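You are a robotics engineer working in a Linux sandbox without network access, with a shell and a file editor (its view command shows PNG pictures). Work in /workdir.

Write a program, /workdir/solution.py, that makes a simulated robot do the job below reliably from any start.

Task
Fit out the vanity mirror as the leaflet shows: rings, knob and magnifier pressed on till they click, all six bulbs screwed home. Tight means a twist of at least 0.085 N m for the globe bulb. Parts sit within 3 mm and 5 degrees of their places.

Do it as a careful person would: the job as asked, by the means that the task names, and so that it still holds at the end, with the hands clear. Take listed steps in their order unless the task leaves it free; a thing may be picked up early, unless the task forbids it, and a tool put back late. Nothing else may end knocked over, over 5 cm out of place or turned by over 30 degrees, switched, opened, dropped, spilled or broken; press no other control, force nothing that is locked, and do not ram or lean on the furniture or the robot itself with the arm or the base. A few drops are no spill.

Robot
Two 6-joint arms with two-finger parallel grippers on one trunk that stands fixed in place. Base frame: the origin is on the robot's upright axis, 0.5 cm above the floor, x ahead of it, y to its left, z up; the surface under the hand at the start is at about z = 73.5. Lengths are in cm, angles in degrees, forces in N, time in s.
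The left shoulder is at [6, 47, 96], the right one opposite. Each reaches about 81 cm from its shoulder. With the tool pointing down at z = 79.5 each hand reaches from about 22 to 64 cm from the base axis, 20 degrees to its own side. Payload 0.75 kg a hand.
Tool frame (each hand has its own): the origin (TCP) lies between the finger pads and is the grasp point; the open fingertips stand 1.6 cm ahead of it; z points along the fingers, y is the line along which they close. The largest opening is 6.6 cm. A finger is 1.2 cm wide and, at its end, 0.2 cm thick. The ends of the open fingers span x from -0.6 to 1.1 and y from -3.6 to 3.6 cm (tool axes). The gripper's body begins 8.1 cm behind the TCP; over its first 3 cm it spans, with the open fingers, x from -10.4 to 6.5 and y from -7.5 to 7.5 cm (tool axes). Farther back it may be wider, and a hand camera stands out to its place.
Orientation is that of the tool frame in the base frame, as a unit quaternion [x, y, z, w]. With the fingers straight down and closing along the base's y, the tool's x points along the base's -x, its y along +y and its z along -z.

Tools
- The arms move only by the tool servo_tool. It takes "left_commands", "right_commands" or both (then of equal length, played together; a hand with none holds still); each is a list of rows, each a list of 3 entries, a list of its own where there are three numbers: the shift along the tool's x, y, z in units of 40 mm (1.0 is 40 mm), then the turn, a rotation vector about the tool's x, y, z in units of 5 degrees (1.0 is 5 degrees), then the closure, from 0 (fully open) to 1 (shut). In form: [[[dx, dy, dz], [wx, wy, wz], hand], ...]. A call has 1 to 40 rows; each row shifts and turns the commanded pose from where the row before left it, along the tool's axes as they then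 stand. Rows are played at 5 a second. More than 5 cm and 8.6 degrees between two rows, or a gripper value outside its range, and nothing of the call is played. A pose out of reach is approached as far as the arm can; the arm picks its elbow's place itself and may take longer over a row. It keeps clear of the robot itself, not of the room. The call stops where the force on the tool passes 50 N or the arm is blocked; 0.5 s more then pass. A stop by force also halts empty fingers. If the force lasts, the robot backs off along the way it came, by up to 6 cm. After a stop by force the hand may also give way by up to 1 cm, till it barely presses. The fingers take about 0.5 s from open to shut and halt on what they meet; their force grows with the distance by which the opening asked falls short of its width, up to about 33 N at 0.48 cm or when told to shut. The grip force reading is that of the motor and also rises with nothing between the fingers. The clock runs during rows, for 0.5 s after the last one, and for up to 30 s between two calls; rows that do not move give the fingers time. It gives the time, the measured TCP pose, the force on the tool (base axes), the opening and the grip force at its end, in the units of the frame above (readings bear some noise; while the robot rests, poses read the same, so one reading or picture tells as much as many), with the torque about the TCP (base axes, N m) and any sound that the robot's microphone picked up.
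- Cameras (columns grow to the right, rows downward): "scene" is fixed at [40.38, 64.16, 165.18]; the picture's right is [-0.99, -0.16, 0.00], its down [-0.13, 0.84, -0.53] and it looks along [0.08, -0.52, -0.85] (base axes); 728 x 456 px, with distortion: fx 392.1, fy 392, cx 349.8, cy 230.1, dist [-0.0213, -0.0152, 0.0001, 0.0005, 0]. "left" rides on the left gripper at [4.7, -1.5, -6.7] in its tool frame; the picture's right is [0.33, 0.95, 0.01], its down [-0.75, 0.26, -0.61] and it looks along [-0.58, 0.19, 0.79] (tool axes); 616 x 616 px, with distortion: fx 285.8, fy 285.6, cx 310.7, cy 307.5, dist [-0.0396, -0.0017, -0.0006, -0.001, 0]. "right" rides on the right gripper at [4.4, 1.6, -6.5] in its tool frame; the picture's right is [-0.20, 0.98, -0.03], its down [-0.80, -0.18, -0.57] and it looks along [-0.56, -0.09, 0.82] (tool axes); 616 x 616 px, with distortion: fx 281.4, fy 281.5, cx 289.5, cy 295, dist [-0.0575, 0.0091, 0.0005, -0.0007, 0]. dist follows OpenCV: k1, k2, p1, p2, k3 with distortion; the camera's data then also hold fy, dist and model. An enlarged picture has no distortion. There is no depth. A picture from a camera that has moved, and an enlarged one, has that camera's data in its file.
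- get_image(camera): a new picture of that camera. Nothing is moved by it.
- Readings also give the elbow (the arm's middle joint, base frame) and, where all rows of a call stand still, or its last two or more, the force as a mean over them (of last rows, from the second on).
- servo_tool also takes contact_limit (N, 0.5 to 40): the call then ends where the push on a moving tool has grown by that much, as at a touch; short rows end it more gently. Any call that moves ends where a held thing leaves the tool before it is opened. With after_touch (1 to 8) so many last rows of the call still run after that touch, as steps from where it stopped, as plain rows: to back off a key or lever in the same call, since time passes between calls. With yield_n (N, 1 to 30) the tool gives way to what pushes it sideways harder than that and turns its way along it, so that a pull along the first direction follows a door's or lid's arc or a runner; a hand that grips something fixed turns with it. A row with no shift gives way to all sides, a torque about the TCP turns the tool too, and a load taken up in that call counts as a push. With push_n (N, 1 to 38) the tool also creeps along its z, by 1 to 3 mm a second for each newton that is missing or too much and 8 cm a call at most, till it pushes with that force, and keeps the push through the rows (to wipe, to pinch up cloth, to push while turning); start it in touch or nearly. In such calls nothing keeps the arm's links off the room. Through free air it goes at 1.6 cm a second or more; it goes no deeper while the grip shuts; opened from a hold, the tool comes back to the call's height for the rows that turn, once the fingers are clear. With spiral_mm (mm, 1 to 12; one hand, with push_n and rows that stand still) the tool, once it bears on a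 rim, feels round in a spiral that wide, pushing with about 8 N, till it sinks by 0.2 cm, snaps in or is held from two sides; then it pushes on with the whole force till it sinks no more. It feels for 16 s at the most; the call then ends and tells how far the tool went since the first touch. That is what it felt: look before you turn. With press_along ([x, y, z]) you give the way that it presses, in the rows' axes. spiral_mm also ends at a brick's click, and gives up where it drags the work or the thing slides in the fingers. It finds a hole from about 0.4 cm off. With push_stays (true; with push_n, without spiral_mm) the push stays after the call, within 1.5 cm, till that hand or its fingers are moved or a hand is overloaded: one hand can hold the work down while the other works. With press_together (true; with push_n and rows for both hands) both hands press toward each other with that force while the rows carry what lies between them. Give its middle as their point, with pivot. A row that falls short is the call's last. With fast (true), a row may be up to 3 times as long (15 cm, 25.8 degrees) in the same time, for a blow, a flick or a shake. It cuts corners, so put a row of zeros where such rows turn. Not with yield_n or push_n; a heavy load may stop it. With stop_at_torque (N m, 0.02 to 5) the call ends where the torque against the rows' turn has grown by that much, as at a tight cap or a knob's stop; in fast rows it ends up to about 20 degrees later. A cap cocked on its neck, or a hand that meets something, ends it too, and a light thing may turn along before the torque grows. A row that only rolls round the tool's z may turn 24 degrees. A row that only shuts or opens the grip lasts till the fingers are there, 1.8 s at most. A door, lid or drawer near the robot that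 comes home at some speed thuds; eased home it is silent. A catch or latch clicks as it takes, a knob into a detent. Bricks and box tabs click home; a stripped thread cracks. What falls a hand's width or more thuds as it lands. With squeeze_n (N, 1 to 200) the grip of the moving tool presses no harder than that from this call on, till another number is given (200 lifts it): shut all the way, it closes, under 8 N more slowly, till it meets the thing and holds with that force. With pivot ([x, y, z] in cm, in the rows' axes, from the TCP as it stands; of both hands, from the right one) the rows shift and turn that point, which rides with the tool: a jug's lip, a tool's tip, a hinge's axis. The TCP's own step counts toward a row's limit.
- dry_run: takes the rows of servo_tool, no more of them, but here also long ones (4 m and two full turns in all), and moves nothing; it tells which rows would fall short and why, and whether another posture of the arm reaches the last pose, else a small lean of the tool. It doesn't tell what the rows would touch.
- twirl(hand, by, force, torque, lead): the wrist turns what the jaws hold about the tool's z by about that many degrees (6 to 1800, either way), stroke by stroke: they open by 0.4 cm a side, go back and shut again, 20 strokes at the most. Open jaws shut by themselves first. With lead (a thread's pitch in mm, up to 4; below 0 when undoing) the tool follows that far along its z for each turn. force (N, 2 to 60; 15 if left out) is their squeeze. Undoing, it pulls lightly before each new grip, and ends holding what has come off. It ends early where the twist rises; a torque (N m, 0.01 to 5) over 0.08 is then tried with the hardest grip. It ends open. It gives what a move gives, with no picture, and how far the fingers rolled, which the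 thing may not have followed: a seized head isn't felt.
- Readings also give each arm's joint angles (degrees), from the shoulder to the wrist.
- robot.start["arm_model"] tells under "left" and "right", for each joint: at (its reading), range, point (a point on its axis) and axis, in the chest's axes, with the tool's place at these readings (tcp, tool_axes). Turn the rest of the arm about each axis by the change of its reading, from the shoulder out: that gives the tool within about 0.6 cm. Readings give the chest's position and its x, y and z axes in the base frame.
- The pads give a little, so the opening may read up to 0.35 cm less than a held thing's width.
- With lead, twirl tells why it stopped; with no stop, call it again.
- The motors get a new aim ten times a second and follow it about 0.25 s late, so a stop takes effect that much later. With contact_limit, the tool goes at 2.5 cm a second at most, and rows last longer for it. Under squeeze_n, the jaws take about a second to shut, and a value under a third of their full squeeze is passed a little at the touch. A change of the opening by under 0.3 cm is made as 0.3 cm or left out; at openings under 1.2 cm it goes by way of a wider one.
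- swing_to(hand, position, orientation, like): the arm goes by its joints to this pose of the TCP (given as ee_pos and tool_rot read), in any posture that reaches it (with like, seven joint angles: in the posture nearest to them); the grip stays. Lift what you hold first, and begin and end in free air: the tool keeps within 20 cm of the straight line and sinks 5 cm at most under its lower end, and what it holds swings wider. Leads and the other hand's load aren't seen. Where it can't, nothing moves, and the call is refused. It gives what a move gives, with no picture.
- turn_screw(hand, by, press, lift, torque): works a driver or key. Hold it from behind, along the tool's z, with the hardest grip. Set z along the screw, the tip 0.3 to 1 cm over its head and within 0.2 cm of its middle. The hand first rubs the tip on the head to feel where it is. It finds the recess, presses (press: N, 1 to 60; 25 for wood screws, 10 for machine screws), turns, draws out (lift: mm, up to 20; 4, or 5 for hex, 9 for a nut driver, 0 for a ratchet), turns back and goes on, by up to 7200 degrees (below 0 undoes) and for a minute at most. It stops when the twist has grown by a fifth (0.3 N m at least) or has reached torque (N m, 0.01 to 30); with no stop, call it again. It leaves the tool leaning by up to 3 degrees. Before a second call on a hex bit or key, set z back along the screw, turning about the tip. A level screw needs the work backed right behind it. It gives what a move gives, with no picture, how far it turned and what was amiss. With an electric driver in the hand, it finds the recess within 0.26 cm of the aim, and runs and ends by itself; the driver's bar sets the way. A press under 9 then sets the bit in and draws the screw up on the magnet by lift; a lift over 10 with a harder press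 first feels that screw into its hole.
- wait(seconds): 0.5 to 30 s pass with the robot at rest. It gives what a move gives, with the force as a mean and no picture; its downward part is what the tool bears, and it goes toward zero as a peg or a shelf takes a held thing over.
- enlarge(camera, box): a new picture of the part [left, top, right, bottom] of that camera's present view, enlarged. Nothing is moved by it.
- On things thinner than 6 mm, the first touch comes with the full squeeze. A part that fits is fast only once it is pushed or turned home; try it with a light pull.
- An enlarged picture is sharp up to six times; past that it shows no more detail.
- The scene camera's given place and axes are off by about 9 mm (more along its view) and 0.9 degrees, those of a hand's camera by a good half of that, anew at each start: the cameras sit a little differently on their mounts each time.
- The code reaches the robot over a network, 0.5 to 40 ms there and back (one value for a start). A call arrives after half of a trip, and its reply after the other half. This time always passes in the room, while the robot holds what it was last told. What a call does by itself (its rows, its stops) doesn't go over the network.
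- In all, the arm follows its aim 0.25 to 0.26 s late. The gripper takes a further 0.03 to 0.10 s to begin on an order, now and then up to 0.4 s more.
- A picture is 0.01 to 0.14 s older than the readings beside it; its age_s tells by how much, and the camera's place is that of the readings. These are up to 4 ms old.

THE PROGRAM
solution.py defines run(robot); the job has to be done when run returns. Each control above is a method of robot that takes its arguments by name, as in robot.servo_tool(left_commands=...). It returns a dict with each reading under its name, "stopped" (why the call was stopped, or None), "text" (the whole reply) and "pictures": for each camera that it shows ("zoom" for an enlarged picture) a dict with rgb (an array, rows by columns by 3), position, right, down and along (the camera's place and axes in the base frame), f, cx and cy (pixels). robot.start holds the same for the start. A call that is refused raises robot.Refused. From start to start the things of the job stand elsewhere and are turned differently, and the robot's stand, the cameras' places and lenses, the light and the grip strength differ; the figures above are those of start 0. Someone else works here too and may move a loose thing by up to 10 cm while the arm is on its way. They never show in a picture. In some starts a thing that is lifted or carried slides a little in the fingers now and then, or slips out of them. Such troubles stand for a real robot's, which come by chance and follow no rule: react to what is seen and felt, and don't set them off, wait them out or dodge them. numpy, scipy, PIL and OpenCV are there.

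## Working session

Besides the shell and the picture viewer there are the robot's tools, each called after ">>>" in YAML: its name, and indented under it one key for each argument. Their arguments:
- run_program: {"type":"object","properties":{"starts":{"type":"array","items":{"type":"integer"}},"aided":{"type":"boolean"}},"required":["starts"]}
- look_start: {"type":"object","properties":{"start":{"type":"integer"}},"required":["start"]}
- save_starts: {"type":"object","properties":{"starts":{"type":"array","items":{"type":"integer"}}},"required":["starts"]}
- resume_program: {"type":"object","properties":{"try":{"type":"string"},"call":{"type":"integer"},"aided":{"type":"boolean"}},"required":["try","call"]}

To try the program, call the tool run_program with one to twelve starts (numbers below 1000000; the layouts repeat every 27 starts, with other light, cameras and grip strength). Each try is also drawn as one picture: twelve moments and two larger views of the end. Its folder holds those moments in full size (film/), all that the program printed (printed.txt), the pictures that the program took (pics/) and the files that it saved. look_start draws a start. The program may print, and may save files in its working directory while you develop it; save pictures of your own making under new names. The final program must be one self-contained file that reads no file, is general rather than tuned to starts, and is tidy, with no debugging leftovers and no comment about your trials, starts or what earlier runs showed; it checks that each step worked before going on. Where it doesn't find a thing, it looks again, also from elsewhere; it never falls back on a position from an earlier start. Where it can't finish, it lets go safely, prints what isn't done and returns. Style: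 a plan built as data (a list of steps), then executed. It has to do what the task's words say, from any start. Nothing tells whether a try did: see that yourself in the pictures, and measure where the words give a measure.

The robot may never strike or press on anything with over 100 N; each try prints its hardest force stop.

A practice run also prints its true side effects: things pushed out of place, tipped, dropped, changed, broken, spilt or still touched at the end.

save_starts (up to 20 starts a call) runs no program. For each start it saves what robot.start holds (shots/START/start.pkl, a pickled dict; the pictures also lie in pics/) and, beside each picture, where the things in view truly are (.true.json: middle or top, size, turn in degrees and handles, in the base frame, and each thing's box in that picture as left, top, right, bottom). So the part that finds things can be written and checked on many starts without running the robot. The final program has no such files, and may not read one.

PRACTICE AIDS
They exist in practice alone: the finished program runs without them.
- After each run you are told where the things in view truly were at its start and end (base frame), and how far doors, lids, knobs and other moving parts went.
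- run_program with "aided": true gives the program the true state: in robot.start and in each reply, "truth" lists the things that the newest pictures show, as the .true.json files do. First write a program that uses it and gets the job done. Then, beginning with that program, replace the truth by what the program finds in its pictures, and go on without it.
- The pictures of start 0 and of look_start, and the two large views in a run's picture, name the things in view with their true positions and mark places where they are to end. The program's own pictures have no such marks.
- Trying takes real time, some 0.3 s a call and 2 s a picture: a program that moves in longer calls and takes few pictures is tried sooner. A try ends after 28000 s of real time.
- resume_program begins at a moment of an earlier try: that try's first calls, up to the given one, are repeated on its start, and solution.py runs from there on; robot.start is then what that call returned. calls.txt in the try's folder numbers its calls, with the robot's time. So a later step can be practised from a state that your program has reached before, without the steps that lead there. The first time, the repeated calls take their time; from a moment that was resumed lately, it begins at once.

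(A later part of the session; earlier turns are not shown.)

```bash
cd /workdir && cat src/i_fitter.py
```

```text
# ---------------------------------------------------------------- fitting the parts

PRESSING_OPENINGS = {KNOB: 1.2, MAGNIFIER: 2.0, RING: 2.8}
LENIENCIES = np.linspace(0.0, 1.0, 10) ** 2
GLOBE_ON_AXIS, SINKING = np.array([0.12, 0.0, 0.1]), THREAD_PITCH / 360.0
RUNNING_SQUEEZE, TIGHTENING_SQUEEZE, TWIST_WANTED = 4.5, 12, 0.17


def swivelled(view, load, tool):
    """The few poses that match the view best, of all into which a part can turn and slide between the pads."""
    kind, own = load.kind, load.pose
    if kind is BULB:
        globe = best_shift(view, globe_contours, tool @ own, tool.R.T[::2], 1.0)
        globe = fit_pose(view, globe_contours, tool @ own, spread([0.2] * 3, [0.1] * 3), start=globe).pose
        marks = range(-30, 31, 5)
        poses = [globe @ Pose(turn(by), np.zeros(3)) for by in np.transpose(combinations(marks, marks, (0,)))]
    else:
        middle, square = Z * kind.height / 2.0, turn_between(own.R[:, 2], own.R[:, 2] * [1, 0, 1]) @ own.R
        poses = [tool @ anchored(turn(Y * by) @ square, middle, own(middle) * [1, 0, 1]) for by in range(-48, 49, 6)]
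        poses = [best_shift(view, kind.raised_contours, pose, tool.R.T[::2], 1.2) for pose in poses]
    counts = np.array([len(gather(view, pose, kind.raised_contours(view, pose))[0]) for pose in poses])
    merits = [contrast(view, kind.raised_contours, pose, np.zeros((1, 3)), 4.0)[0] for pose in poses]
    return [poses[k] for k in np.argsort(merits * ramp(counts, 0.0, 0.7 * counts.max()))[-10:]]


def strokes(angle, span):
    """Rolls, back and on, that together turn by this angle and stay within the span."""
    count = math.ceil(angle / (span[1] - span[0]))
    stroke = angle / count
    return [(np.clip(-0.5 * stroke, span[0], span[1] - stroke), stroke)] + [(-stroke, stroke)] * (count - 1)


class Fitter(Bench):
    """The moves by which parts are brought to the mirror and made fast."""

    # ------------------------------------------------------------ getting about

    def travel(self, arm, goal):
        """Brings the tool down to a pose, by the shortest of some ways that clears everything."""
        body = [finger_points(arm.opening), GRIPPER_BODY] + (arm.load.outside() if arm.load else [])
        body, terrain, ways = np.concatenate(body), self.terrain(), []
        for level in (8.0, 12.0, 17.0, 23.0):
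            start, end = (arm.raised(pose, max(self.table + level - pose.p[2], 0.0)) for pose in (arm.pose, goal))
            first, last = arm.joints(start), arm.joints(end)
            for stops in ([first, last], [first, HOME + WAIST * first[0], HOME + WAIST * last[0], last]):
                path = [q for ends in zip(stops, stops[1:]) for q in arm.arc(*ends)]
                hazard = terrain.hazard(np.array([self.calibration.tool(arm.hand, q)(body) for q in path]))
                ways.append((hazard + 0.02 * (len(path) + level), start, path))
        _, start, path = min(ways, key=lambda way: way[0])
        if norm(start.p - arm.pose.p) > 0.3:
            arm.glide(start, 2.5)
        arm.move(path + path[-1:])
        arm.jump(arm.command)
        arm.glide(goal, 2.0)

    def go_home(self, arm):
        if not arm.at_home:
            self.travel(arm, self.calibration.tool(arm.hand, HOME))

    def make_way_for(self, arm):
        self.go_home(next(other for other in self.arms if other is not arm))

    def come_over(self, arm, goal):
        """Comes to well above a pose on the mirror, and looks at the mirror from where the camera overlooks it."""
        back = -unit(flat(goal.R[:, 2])) * min(10.0 * math.tan(math.radians(max(lean_of(goal) - 15.0, 0.0))), 7.0)
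        lookouts = [arm.raised(goal.shifted(share * back), 5.0) for share in (1.0, 0.5, 0.0)]
        lookout = min(lookouts, key=lambda pose: np.isinf(arm.strain(pose)) or pose.p[2] < lookouts[-1].p[2] - 0.5)
        self.make_way_for(arm)
        self.travel(arm, lookout)
        view = self.sight_mirror(arm)
        if norm(flat(arm.pose.p - goal.p)) > 1.0:
            arm.glide(arm.raised(goal, 4.0), 2.5)
        return view

    def sight_mirror(self, arm, insisting=True):
        """Looks at the mirror from where the arm stands and measures what it carries."""
        view = arm.look()
        found = self.follow_mirror(view, arm.carried())
        if arm.load:
            self.measure_load(arm, view)
        if insisting and not found and self.blindness(arm, arm.pose) < 1.0:
            raise Trouble("the mirror is not where it was")
        return view

    # ------------------------------------------------------------ picking up and laying down

    def locate(self, arm, part):
        """The pose of a loose part, seen from just above it. Where it was missed before and the look over the
        table has found it again, a faint outline will do."""
        view, kind = arm.look(), part.kind
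        if self.faces_mirror(view):
            self.follow_mirror(view)
        view.place()
        shape = globe_contours if kind is BULB else kind.contours
        confirmed = self.misses_at(kind, part.pose.p) > 0
        start = best_shift(view, shape, part.pose, [X, Y], 0.5 if confirmed else 2.0)
        start = best_shift(view, shape, start, [X, Y], 0.4)
        fit = fit_pose(view, shape, start, spread(0.4, 0.4, 0.3 if kind is BULB else 0.08, [0.3] * 3), (8, 6, 4, 3, 2))
        clear = fit.support > 0.45 and contrast(view, shape, fit.pose, np.zeros((1, 3)))[0] > kind.distinctness + 0.05
        mounted = any(norm(flat(other.pose.p - fit.pose.p)) < 1.5 for other in self.mounted() if other.kind is kind)
        if mounted or not clear and not confirmed:
            self.missed.append(copy.copy(part))
            raise Trouble(f"the {kind.name} is no longer where it was")
        if kind is not BULB:
            return upright([*fit.pose.p[:2], max(fit.pose.p[2], self.support_under(fit.pose.p) - 0.2)])
        pose = self.lie_of_bulb([view], fit.pose.p, part.pose)
        return fit_pose(view, bulb_contours, pose, spread([0.1] * 3, [5.0] * 3), (10, 8, 6, 4, 3)).pose

    def pick(self, move, leniency):
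        """Lifts the part and tells whether it did; it doesn't if the part lies too differently for this hold."""
        arm, part, kind = move.arm, move.part, move.part.kind
        before, grasp = part.pose, part.pose @ move.hold
        self.make_way_for(arm)
        arm.grip(FULL_OPENING)
        self.travel(arm, hovering(grasp))
        part.pose = self.locate(arm, part)
        grasp = Pose(turn_between(before.R[:, 2], part.pose.R[:, 2]) @ before.R, part.pose.p) @ move.hold
        change = max(norm(part.pose.p - before.p) / 0.7, angle_between(part.pose.R[:, 2], before.R[:, 2]) / 12.0)
        usable = np.isfinite(efforts(arm, grasp[None], kind.opening, self.terrain(without=part))[0])
        if change > leniency + (1.0 if usable else 0.25):
            return False
        arm.grip(kind.opening)
        arm.settle(grasp)
        arm.grip(0.0, kind.squeeze)
        if not kind.fills(arm.opening, excess=0.1):
            self.give_up_on(arm, part)
        self.loose.remove(part)
        held = arm.pose.inverse() @ part.pose
        arm.load = Part(kind, Pose(held.R, held.p * [1.0, 0.0, 1.0]))
        arm.rise(6.0)
        self.measure_load(arm, arm.look())
        return True

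    def draw_near(self, step):
        """Nips a part that lies too far off for a grip, and drags it over the table toward the arm. What is
        out of reach time and again may not be such a part at all, and is passed over in later searches."""
        for _ in range(2):
            move = Router(self, step).best_nip()
            if move is None:
                self.missed += [part for part in self.loose if part.kind is step.kind and self.setbacks > 1]
                raise Trouble(f"no {step.kind.name} lies where it can be taken")
            arm, part = move.arm, move.part
            self.make_way_for(arm)
            arm.grip(FULL_OPENING)
            self.travel(arm, hovering(part.pose @ move.hold))
            part.pose = self.locate(arm, part)
        kind, nip, way = part.kind, part.pose @ move.hold, DRAG * unit(flat(shoulder(arm.hand) - part.pose.p))
        arm.grip(kind.opening)
        arm.settle(nip)
        arm.grip(0.0, 8)
        if arm.opening < kind.radius:
            self.give_up_on(arm, part)
        arm.follow(arm.line(nip.shifted(way), 0.5), free=False)
        part.pose = part.pose.shifted(way)
        self.release(arm, kind)

    def give_up_on(self, arm, part):
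        arm.open_to(part.kind.opening)
        self.missed.append(copy.copy(part))
        raise Trouble(f"the fingers missed the {part.kind.name}")

    def measure_load(self, arm, view):
        """Finds how the part sits in the fingers; it may have slid."""
        kind, expected, tool = arm.load.kind, arm.carried().pose, arm.pose
        if not kind.fills(arm.opening):
            arm.load = None
            raise Trouble(f"the {kind.name} has left the fingers")
        view.place()
        axes = np.kron(np.eye(2), tool.R)
        doubt = axes @ spread(0.15, 0.08, 0.15, [4.0] * 3 if kind is BULB else [0.7, 2.5, 0.7]) @ axes.T
        fit = fit_pose(view, kind.raised_contours, expected, doubt, (8, 5, 3, 2, 2))
        if fit.support < 0.72:
            starts = swivelled(view, arm.load, tool)
            fits = [fit_pose(view, kind.raised_contours, start, 4.0 * doubt, (8, 5, 3, 2, 2)) for start in starts]
            fit = max([fit] + [other for other in fits if other.support > max(fit.support + 0.12, 0.7)
                               and other.matches > fit.matches], key=lambda other: other.support)
        if fit.support > 0.5:
            arm.load.pose = tool.inverse() @ fit.pose

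    def lay_down(self, arm, pose):
        kind, goal, height = arm.load.kind, pose @ arm.load.pose.inverse(), pose.p[2] - self.support_under(pose.p)
        self.travel(arm, arm.raised(goal, 4.0))
        view = arm.look()
        if self.faces_mirror(view):
            self.follow_mirror(view, arm.carried())
        self.measure_load(arm, view)
        rotation = turn_between(goal.R @ arm.load.pose.R[:, 2], pose.R[:, 2]) @ goal.R
        place = np.r_[pose.p[:2], self.support_under(pose.p) + height]
        arm.settle(anchored(rotation, arm.load.pose.p, place - 0.1 * Z))
        self.loose.append(Part(kind, Pose(pose.R, np.r_[arm.carried().pose.p[:2], place[2]])))
        self.release(arm, kind)

    def release(self, arm, kind):
        posture = arm.q
        arm.grip(kind.opening)
        arm.load = None
        arm.centre(posture)
        arm.follow(arm.line(hovering(arm.pose), 1.5), free=False)
        self.calibration.loosen_mirror(0.1, 0.3)

    # ------------------------------------------------------------ putting on

    def put_on(self, arm, step):
        """Slides the carried part onto its peg or socket and lets go. Where it lands on the rim it is felt into
        place, unless it is so far off that it would tip in the fingers; then it is set down anew."""
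        kind, step.askew = step.kind, False
        planned, allowance = Router(self, step).seating_rotation(arm), np.zeros(3)

        def over(height):
            rotation = turn_between(planned @ arm.load.pose.R[:, 2], Z) @ planned
            return anchored(rotation, arm.load.pose.p, self.mirror(step.seat) + allowance + Z * height)

        def offset():
            return arm.carried().pose.p - self.mirror(step.seat)

        for near_enough in np.linspace(0.09, 0.22, 9):
            if angle_between(planned @ arm.load.pose.R[:, 2], Z) > 4.0:
                planned = Router(self, step).seating_rotation(arm)
            self.come_over(arm, over(kind.entering + 2.0))
            arm.glide(over(kind.entering + 2.0))
            self.sight_mirror(arm)
            arm.follow(arm.line(over(kind.entering - 0.5), 1.0), free=False)
            for _ in range(2 * (kind is BULB)):
                if kind.entering - 0.35 < offset()[2] < kind.entering:
                    arm.follow(arm.line(over(kind.entering - 0.5), 1.0), free=False)
            if offset()[2] < kind.entering - 0.28:
                arm.follow(arm.line(over(kind.resting - 0.2), 0.5), free=False)
            begun = offset()[2] < kind.entering + (0.3 if norm(offset()[:2]) < near_enough else -0.28)
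            allowance = np.clip(allowance - 0.45 * flat(offset()), -0.2, 0.2)
            if kind is not BULB and begun and offset()[2] > kind.resting + 0.25:
                arm.feel_round()
                self.calibration.loosen_mirror(0.1, 0.3)
            self.calibration.loosen_mirror(0.05, 0.15)
            if offset()[2] < kind.resting + 0.5:
                self.sight_mirror(arm, insisting=False)
            step.placed = self.clicked or offset()[2] < kind.resting + 0.35 and norm(offset()[:2]) < 0.4
            if step.placed:
                if kind is BULB:
                    self.start_thread(arm, step)
                return self.release(arm, kind)
            arm.back_off(kind.entering + 4.5 - offset()[2])
            self.sight_mirror(arm, insisting=False)
        raise Trouble(f"the {kind.name} does not go on")

    def start_thread(self, arm, step):
        """Turns the carried bulb a little about its axis, as far as there is room, so that it can't lift out."""
        globe = np.r_[arm.carried().pose.p[:2], self.mirror.p[2] + BULB.resting - 0.3]
        tools = anchored(spin(-Z, np.arange(0.0, 29.0, 4.0)) @ arm.pose.R, arm.load.pose.p, globe)
        costs = efforts(arm, tools, BULB.opening, self.terrain_before(step))
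        count = leading(costs[1:] < costs[0] + 4.5)
        if count:
            arm.follow(arm.line(tools[count], 0.5), free=False)

    def bring(self, step):
        """Brings a part to the step's seat, laying it down between if one hold doesn't get it there."""
        for leniency in LENIENCIES:
            move = Router(self, step).best_move()
            if move is None:
                self.draw_near(step)
            elif self.pick(move, leniency):
                if move.relay is None:
                    return self.put_on(move.arm, step)
                self.lay_down(move.arm, move.relay)
        raise Trouble(f"no {step.kind.name} could be brought to its place")

    def bring_out_bulbs(self):
        """Lays those bulbs on the open table which the parts on the mirror would wall in."""
        step = next(step for step in self.plan if step.kind is BULB)
        for leniency in LENIENCIES:
            move = Router(self, step).way_out()
            if move is None:
                return
            if self.pick(move, leniency):
                self.lay_down(move.arm, move.relay)

    # ------------------------------------------------------------ making fast

    def press(self, step):
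        """Presses a part down with the fingertips, harder and harder, till it clicks."""
        opening, rise = PRESSING_OPENINGS[step.kind], Z * (step.kind.resting + step.kind.height)
        towards, leans = combinations(YAWS, LEANS)
        tips = TIP_CORNERS[1] - 0.52 * X * (leans[:, None] == 0.0)
        tools, terrain = anchored(leaning(rise, towards, leans).R, tips, self.mirror(step.seat) + rise), self.terrain()
        costs = np.array([efforts(arm, tools.shifted(0.8 * Z), opening, terrain) + arm.at_home
                          + self.blindness(arm, tools.shifted(3.0 * Z)) for arm in self.arms])
        if not np.isfinite(costs).any():
            raise Trouble(f"the {step.kind.name} is out of reach")
        which, k = np.unravel_index(costs.argmin(), costs.shape)
        arm = self.arms[which]

        def over(height):
            return anchored(tools.R[k], tips[k], self.mirror(step.seat) + rise + Z * height)

        view = self.come_over(arm, over(2.0))
        seated = self.mirror @ upright(step.seat + Z * step.kind.resting)
        fit = fit_pose(view, step.kind.raised_contours, seated, spread([0.1] * 3, [1.0] * 3), (4, 3, 2, 2))
        step.askew = fit.support < 0.48
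        if step.askew:
            raise Trouble(f"the {step.kind.name} sits askew")
        arm.grip(opening)
        for near_enough in (0.3, 0.3, 0.4, np.inf):
            path = arm.line(over(-0.15), 1.0)
            arm.follow(path + path[-1:] * 2, free=False)
            if norm(flat(arm.pose(tips[k]) - seated.p)) < near_enough:
                break
            arm.back_off(4.0)
        touching, unloaded = arm.command, arm.force
        for force in range(6, 48, 4):
            if self.clicked or arm.stopped or arm.force[2] > 42.0:
                break
            lacking = np.clip(force * Z - (arm.force - unloaded), -6.0, 6.0)
            arm.send([arm.command + arm.bear_down(arm.pose(tips[k]), -lacking)] * 4)
        arm.send([0.5 * (touching + arm.command), touching])
        arm.back_off(3.0)
        self.calibration.loosen_mirror(0.15, 0.5)
        if not self.clicked:
            raise Trouble(f"the {step.kind.name} did not click")

    def screwing_pose(self, step):
        """The arm and tool rotation for turning a bulb, how far the tool can roll to each side, and how widely
        the fingers can open meanwhile."""
        terrain, rolls, choices = self.terrain_before(step), np.arange(-168.0, 169.0, 6.0), []
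        globe, middle = self.mirror(step.seat) + Z * SCREWED_HOME, len(rolls) // 2
        for arm in self.arms:
            towards, leans = combinations(outward(arm.hand, globe) + np.arange(-45, 46, 15), (0, 8, *range(15, 51, 5)))
            tools = anchored(leaning(globe, towards[:, None], leans[:, None], rolls).R, GLOBE_ON_AXIS, globe)
            costs = efforts(arm, tools, BULB.opening, terrain)
            costs[(np.abs(tools.R[..., 2, 1]) > 0.27) | (costs > costs[:, middle, None] + 3.5)] = np.inf
            for k in np.flatnonzero(np.isfinite(costs[:, middle])):
                first = middle - leading(np.isfinite(costs[k, middle - 1::-1]))
                last = middle + leading(np.isfinite(costs[k, middle + 1:]))
                span, stroke = (rolls[first], rolls[last]), tools[k, first:last + 1]
                if span[1] - span[0] >= 30.0:
                    slowness = 150.0 / ((span[1] - span[0]) * math.cos(math.radians(leans[k])))
                    roomy = [wide for wide in (5.7, 6.2) if terrain.cramp(stroke, wide).max() <= 2.0]
                    opening = max(roomy, default=BULB.opening)
                    choices.append((costs[k, middle] + slowness + arm.at_home, arm, tools.R[k, middle], span, opening))
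        if not choices:
            raise Trouble("the bulb is out of reach")
        return min(choices, key=lambda choice: choice[0])[1:]

    def bulb_height(self, arm, step, expected):
        view = self.sight_mirror(arm)
        globe = upright(self.mirror(step.seat) + Z * expected)
        start = best_shift(view, globe_contours, globe, [Z, np.zeros(3)], 0.8, 1.5)
        fit = fit_pose(view, globe_contours, start, spread(0.04, 0.04, 0.3, [0.1] * 3), (5, 3, 2, 2))
        if fit.support < 0.4:
            raise Trouble("the bulb is not in its socket")
        return fit.pose.p[2] - self.mirror.p[2]

    def screw(self, step):
        """Runs a bulb down with a light grip, looking between rounds how far it has sunk, and ends when it
        sinks no more and has taken the wanted twist."""
        arm, rotation, (low, high), opening = self.screwing_pose(step)
        upright_share, squeeze = -rotation[2, 2], RUNNING_SQUEEZE
        spare = 120.0 + 220.0 * norm(flat(rotation[:, 2]))

        def at(height):
            return anchored(rotation, GLOBE_ON_AXIS, self.mirror(step.seat) + Z * height)

        self.come_over(arm, at(BULB.resting + 2.0))
        arm.grip(FULL_OPENING)
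        arm.glide(hovering(at(BULB.resting)))
        height = self.bulb_height(arm, step, BULB.resting)
        for _ in range(9):
            left = max(height - SCREWED_HOME, 0.0) / SINKING
            ending = left < 140.0
            angle = left + spare if ending else min(left - 50.0, 660.0)
            span = (max(low, -30.0), min(high - 6.0, 24.0)) if ending else (low, high)
            way_in = arm.line(at(height - 0.5 * min(angle, left) * SINKING), 1.0)
            arm.grip(opening)
            arm.follow(way_in)
            rolls = strokes(angle / upright_share, span)
            rolled = upright_share * self.turn_bulb(arm, way_in[-1], rolls, opening, squeeze)
            twist = upright_share * self.tighten(arm, TWIST_WANTED / upright_share) if ending else 0.0
            sinking = min(rolled, left) * SINKING
            self.wind_back(arm, way_in[-1], SIDE[arm.hand] * (arm.joints(at(height)) - arm.q)[5], opening)
            arm.follow(arm.line(hovering(at(BULB.resting)), 1.5), free=False)
            arm.jump(arm.command)
            arm.grip(FULL_OPENING)
            self.calibration.loosen_mirror(0.15, 0.6)
            before, height = height, self.bulb_height(arm, step, height - sinking)
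            held_back = (angle if ending else rolled) * SINKING - (before - height)
            if held_back > 0.045 and height < SCREWED_HOME + 0.15 and twist >= 0.75 * TWIST_WANTED:
                return
            squeeze += 2.5 * (not ending and held_back > 0.6 * sinking)
        raise Trouble("the bulb does not get tight")

    @staticmethod
    def wind_back(arm, posture, angle, opening):
        """Opens the fingers and rolls them round the globe without touching it."""
        arm.grip(opening, RUNNING_SQUEEZE)
        arm.centre(posture)
        arm.roll(angle, opening, RUNNING_SQUEEZE)
        arm.centre(posture)

    def turn_bulb(self, arm, posture, rolls, opening, squeeze):
        """Plays the strokes, and tells how far the shut fingers rolled before the bulb stayed behind."""
        rolled = 0.0
        for back, on in rolls:
            self.wind_back(arm, posture, back, opening)
            if not arm.roll(on, 0.0, squeeze):
                break
            if arm.opening < 1.5 * GLOBE_RADIUS:
                raise Trouble("the fingers missed the bulb")
            rolled += on
        return rolled

    @staticmethod
    def tighten(arm, wanted):
        """Rolls on a little at a time with a firm grip, and tells the greatest torque that it met."""
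        torque = 0.0
        for _ in range(5):
            arm.roll(2.0, 0.0, TIGHTENING_SQUEEZE)
            torque = max(torque, -arm.torque @ arm.pose.R[:, 2])
            if torque >= wanted:
                break
        return torque

    # ------------------------------------------------------------ the plan

    def recover(self):
        """Lays down what is still carried, takes the hands clear and looks over the table again."""
        self.setbacks += 1
        for arm in self.arms:
            arm.shunned += [] if arm.at_home else [arm.q]
        self.let_go()
        self.survey()

    def let_go(self):
        """Lays down what the hands hold, unless it is stuck where it is, and takes them home."""
        for arm in sorted(self.arms, key=lambda arm: arm.at_home):
            if arm.load and arm.load.kind.fills(arm.opening) and arm.stops_in_a_row < 3:
                self.lay_down(arm, Router(self, Step(arm.load.kind, np.zeros(3))).resting_place(arm))
            arm.load = None
            arm.open_to(max(arm.opening + 1.6, 3.4))
            self.go_home(arm)
            arm.grip(FULL_OPENING)

    def make_plan(self):
        """The leaflet's steps in their order. Of the sockets, those that both arms can hardly reach come first,
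        then those farthest from the bulbs' arm, so that no fitted bulb stands in the way."""
        bulbs = [part.pose.p for part in self.loose if part.kind is BULB]
        hand = min(SIDE, key=lambda side: sum(radius(side, place) for place in bulbs))
        sockets = sorted(SOCKETS, key=lambda socket: -radius(hand, self.mirror(socket)))
        sockets.sort(key=lambda socket: min(radius(side, self.mirror(socket)) for side in SIDE) < EASY_REACH)
        return ([Step(KNOB, THIN_PEG), Step(MAGNIFIER, THICK_PEG)]
                + [Step(RING, socket) for socket in sockets] + [Step(BULB, socket) for socket in sockets])

    def begin_afresh(self):
        self.setbacks = 0
        for arm in self.arms:
            arm.shunned, arm.clicked = [], False

    def carry_out(self, step):
        if any(arm.load for arm in self.arms):
            raise Trouble("a hand is still full")
        if not step.placed:
            self.bring(step)
        if step.kind is BULB:
            self.screw(step)
        elif not self.clicked:
            self.press(step)
        step.done = True
```

```bash
cd /workdir && cat src/e_arm.py
```

```text
# ---------------------------------------------------------------- arms

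LOWEST = np.array([-170.0, -100.0, 25.0, -160.0, 10.0, -171.0])
HIGHEST = np.array([170.0, 70.0, 150.0, 160.0, 121.0, 171.0])
EASY_MARGINS, SPARE_MARGINS = np.array([[10.0, 3.0, 12.0, 30.0, 25.0, 12.0], [4.0, 4.0, 13.0, 10.0, 7.0, 8.0]])
TUCKED, FOLDED, HOME, STRETCHED = np.array([[0.0, -15.0, 120.0, 0.0, 100.0, 0.0], [0.0, -15.0, 120.0, 0.0, 77.0, 0.0],
                                            [0.0, 2.0, 103.0, 0.0, 75.0, 0.0], [0.0, 35.0, 54.0, 0.0, 91.0, 0.0]])
WAIST, TWIST = np.eye(6)[[0, 5]]


def refined(hand, q, tool, turn_spread):
    """Joint readings made finer by a reading of the tool's pose."""
    weights = 1.0 / np.square([0.01] * 3 + [turn_spread] * 3)
    slopes, stiffness = jacobian(hand, q), np.eye(6) / 0.04 ** 2
    pull = slopes.T * weights
    return q + np.linalg.solve(pull @ slopes + stiffness, pull @ forward(hand, q).step_to(tool))


def closure_for(opening):
    return float(np.clip(1.0 - opening / FULL_OPENING, 0.0, 1.0))


def camera_pose(picture):
    left, _, right = np.linalg.svd(np.array([picture["right"], picture["down"], picture["along"]], float).T)
    return Pose(left @ right, np.array(picture["position"], float))


class Arm:
    """One arm, led along paths of joint angles. A soft joint trails its command by its friction, so each
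    joint's command leads it by as much as it has been found to need in that direction."""

    STIFFNESS = np.array([4.0, 4.5, 4.0, 2.0, 2.5, 0.3])
    USUAL_LEADS = np.array([[0.15, -0.2, 0.0, 0.2, 0.2, 0.1], [-0.15, -2.2, -0.65, -0.2, -0.35, -0.1]])
    NEGLIGIBLE = np.array([0.015, 0.015, 0.025, 0.05, 0.05, 0.1])

    def __init__(self, robot, hand, calibration):
        self.robot, self.hand, self.calibration = robot, hand, calibration
        self.closure, self.clicked, self.palette, self.load, self.shunned = 0.0, False, None, None, []
        self.stops_in_a_row = 0
        self.read(robot.start)
        self.q = np.delete(robot.start["arm_model"][hand]["at"], 2).astype(float)
        self.command, self.way, self.leads = self.q.copy(), -np.ones(6), self.USUAL_LEADS.copy()
        self.given_mount = forward(hand, self.q).inverse() @ camera_pose(robot.start["pictures"][hand])
        self.mount = self.given_mount

    def read(self, reply):
        def reading(name):
            return np.array(reply[f"{self.hand}_{name}"], float)

        tool = Pose(Rotation.from_quat(reading("tool_rot")).as_matrix(), reading("ee_pos"))
        self.q = refined(self.hand, np.delete(reading("joint angles"), 2), tool, 0.05)
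        self.force = reading("mean force" if f"{self.hand}_mean force" in reply else "wrist_force")
        self.torque, self.opening = reading("torque"), float(reading("grip_width"))
        self.stopped = reply.get("stopped")
        self.stops_in_a_row = self.stops_in_a_row + 1 if self.stopped else 0
        self.listen(reply)

    def listen(self, reply):
        self.clicked |= any(sound in str(reply.get("heard")) for sound in ("snap", "click"))

    @property
    def pose(self):
        return self.calibration.tool(self.hand, self.q)

    @property
    def at_home(self):
        return bool(np.abs(self.q - HOME).max() < 6.0)

    def carried(self):
        """The load, which is kept in the tool's frame, as it stands in the room."""
        return self.load and replace(self.load, pose=self.pose @ self.load.pose)

    def strain(self, poses):
        """How near the arm is at each of these true tool poses to its limits, or to a posture in which something
        went wrong; infinite beyond the limits."""
        q = self.calibration.joints(self.hand, poses)
        room = np.minimum(q - LOWEST, HIGHEST - q)
        cost = 3.0 * np.sum(ramp(room, EASY_MARGINS, 0.0) ** 2, axis=-1) + (q[..., 3] / 110.0) ** 2
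        for posture in self.shunned:
            cost += 4.0 * ramp(np.linalg.norm(q - posture, axis=-1), 70.0, 0.0)
        return np.where(np.all(room >= 0.0, axis=-1), cost, np.inf)

    def reaches(self, pose):
        q = self.calibration.joints(self.hand, pose)
        return bool(np.all((q > LOWEST - SPARE_MARGINS) & (q < HIGHEST + SPARE_MARGINS)))

    def joints(self, pose):
        """The joint readings for a true tool pose."""
        if not self.reaches(pose):
            raise Trouble(f"the {self.hand} arm cannot reach that far")
        return self.calibration.joints(self.hand, pose)

    def jump(self, goal):
        """Swings to these joint readings by the robot's own means, which also makes its command known."""
        tool = forward(self.hand, goal)
        self.read(self.robot.swing_to(hand=self.hand, position=list(tool.p), like=list(np.insert(goal, 2, 0.0)),
                                      orientation=list(Rotation.from_matrix(tool.R).as_quat())))
        self.command = np.array(goal, float)

    def play(self, rows, command, **options):
        """Plays rows that end at this command, unless they are stopped."""
        self.read(self.robot.servo_tool(**{f"{self.hand}_commands": rows}, **options))
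        self.command = self.q.copy() if self.stopped else command

    def send(self, commands, **options):
        """Plays commanded joint angles, one row for each; a step too long for a row is split."""
        rows, ends, before = [], [], self.command
        for command in commands:
            step = forward(self.hand, before).step_to(forward(self.hand, command))
            pieces = int(max(norm(step[:3]) / 4.5, norm(step[3:]) / 7.8)) + 1
            for end in segment(before, command, pieces + 1)[1:]:
                shift = forward(self.hand, before).inverse() @ forward(self.hand, end)
                rows.append([list(shift.p / 4.0), list(turn_of(shift.R) / 5.0), self.closure])
                ends.append(end)
                before = end
        for first in range(0, len(rows), 40):
            self.play(rows[first:first + 40], ends[first:first + 40][-1], **options)
            if self.stopped:
                return False
        return True

    def lead(self):
        return np.where(self.way > 0.0, self.leads[0], self.leads[1])

    def follow(self, path, free=True, **options):
        """Moves through these joint readings and tells whether it got through unstopped. On short ways
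        through free air it learns the leads."""
        start, reached, command, commands = self.q, self.q, self.command, []
        for q in path:
            moving = (np.abs(q - reached) > self.NEGLIGIBLE) | (self.way * (q - reached) > 0.0) & (reached != start)
            self.way = np.where(moving, np.sign(q - reached), self.way)
            reached = np.where(moving, q, reached)
            command = np.where(moving, reached + self.lead(), command)
            commands.append(command)
        if not self.send(commands, **options):
            return False
        if free and len(path) < 10:
            slid = (self.way * (self.q - start) > 0.3) & (self.way == [[1.0], [-1.0]])
            self.leads += 0.17 * slid * (self.command - self.q - self.lead())
        return True

    def move(self, path):
        """Follows a path through free air."""
        if not self.follow(path):
            raise Trouble(f"the {self.hand} arm was stopped: {self.stopped}")

    def arc(self, start, goal):
        """The joint readings along the even way between two postures."""
        length = norm(forward(self.hand, goal).p - forward(self.hand, start).p)
        return list(segment(start, goal, int(max(length / 3.2, np.abs(goal - start).max() / 6.0)) + 2)[1:])

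    def swing(self, goal):
        self.move(self.arc(self.q, goal) + [goal])

    def line(self, goal, pace):
        """The joint readings along the straight way to a pose, easing out at the end."""
        start = self.pose
        step = start.step_to(goal)
        count = int(max(norm(step[:3]) / pace, norm(step[3:]) / 5.0)) + 1
        shares = np.r_[np.arange(1, count) / count, 1.0 - 0.5 / count, 1.0 - 0.2 / count, 1.0, 1.0]
        return [self.joints(start.nudged(share * step)) for share in shares]

    def glide(self, goal, pace=1.5):
        self.move(self.line(goal, pace))

    def settle(self, goal):
        """Comes straight down to a pose, and aims beyond it where friction keeps the hand too high or aside."""
        beyond = np.zeros(3)
        for _ in range(3):
            self.follow(self.line(goal.shifted(beyond), 1.0), free=False)
            off = self.pose.p - goal.p
            beyond = np.clip(beyond - 0.8 * off, -0.8, 0.8)
            if off[2] < 0.28 and norm(flat(off)) < 0.45 or self.stopped or not self.reaches(goal.shifted(beyond)):
                break

    def centre(self, posture):
        """Brings the open hand back to its place in a posture if it has sprung aside or up, or sagged far."""
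        for _ in range(3):
            way_back = (posture - self.q) * (1.0 - TWIST)
            off = self.pose.p - self.calibration.tool(self.hand, self.q + way_back).p
            if norm(flat(off)) > 0.35 or not -0.8 < off[2] < 0.4:
                self.follow([self.q + share * way_back for share in (0.5, 0.8, 1.0, 1.0)])

    def raised(self, pose, by):
        """The pose lifted by as much of this as the arm can."""
        lifts = np.linspace(0.0, by, 12)
        return pose.shifted(Z * max([0.0] + [h for h in lifts if np.isfinite(self.strain(pose.shifted(Z * h)))]))

    def rise(self, by):
        self.glide(self.raised(self.pose, by), 2.0)

    def back_off(self, by):
        """Rises from a touch."""
        self.follow(self.line(self.raised(self.pose, by), 1.5), free=False)

    def grip(self, opening, squeeze=200):
        self.closure = closure_for(opening)
        self.send([self.command] * (3 if squeeze == 200 else 6), squeeze_n=squeeze)

    def open_to(self, opening):
        """Opens the fingers; if they are caught in a ring, they are drawn out of it first."""
        self.grip(opening)
        if self.opening < 2.2 < opening - 1.0:
            self.grip(0.0)
            self.back_off(4.0)
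            self.grip(opening)

    def roll(self, angle, opening, squeeze):
        """Sets the fingers and then rolls about the tool's z. Tells whether it got through unstopped."""
        count, waits = int(abs(angle) / 22.0) + 1, 5 * (closure_for(opening) != self.closure)
        self.closure = closure_for(opening)
        steps = [0.0] * waits + [angle / count] * count + [0.0]
        self.play([[[0.0, 0.0, 0.0], [0.0, 0.0, step / 5.0], self.closure] for step in steps],
                  self.command + TWIST * SIDE[self.hand] * angle, squeeze_n=squeeze)
        return not self.stopped

    def feel_round(self):
        """Bears down and feels round in a spiral till what the fingers hold sinks into place."""
        rows = [[[0.0, 0.0, 0.0], [0.0, 0.0, 0.0], self.closure]] * 3
        self.play(rows, self.command, push_n=8, spiral_mm=3, press_along=list(-self.pose.R[2]))
        if not self.stopped:
            self.jump(self.q)

    def bear_down(self, point, force):
        """The change of the command that adds this force at a point which rests on something."""
        _, points, axes = links(self.hand, self.q)
        return np.cross(axes, point - points) @ force / 100.0 / self.STIFFNESS

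    def look(self):
        reply = self.robot.get_image(camera=self.hand)
        self.listen(reply)
        picture = reply["pictures"][self.hand]
        self.q = refined(self.hand, self.q, camera_pose(picture) @ self.given_mount.inverse(), 0.02)
        view = HandView(picture, self)
        view.place()
        return view

    def find_mount(self, views):
        """Learns from the open fingers' outline how the camera truly sits on the hand."""
        view, tool = copy.copy(views[0]), upright(np.zeros(3))
        view.image = np.max([other.image for other in views], axis=0)
        view.pose, view.covered = self.given_mount, np.zeros_like(view.covered)
        start = best_shift(view, open_fingers, tool, view.pose.R.T[:2], 1.3, 3.0, np.arange(-1.8, 1.9, 0.3))
        fit = fit_pose(view, open_fingers, tool, spread([0.6] * 3, [0.3] * 3), (12, 8, 5, 3, 2), start)
        self.mount = fit.pose.inverse() @ self.given_mount
        return fit.support


class HandView(View):
    """A picture from a hand's camera, which can be placed anew when more is known of the arm."""

    def __init__(self, picture, arm):
        super().__init__(picture)
        self.arm, self.q, self.opening = arm, arm.q, arm.opening

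    def place(self):
        tool = self.arm.calibration.tool(self.arm.hand, self.q)
        self.pose = tool @ self.arm.mount
        self.covered[:] = 0
        cover_fingers(self, tool, self.opening)
```

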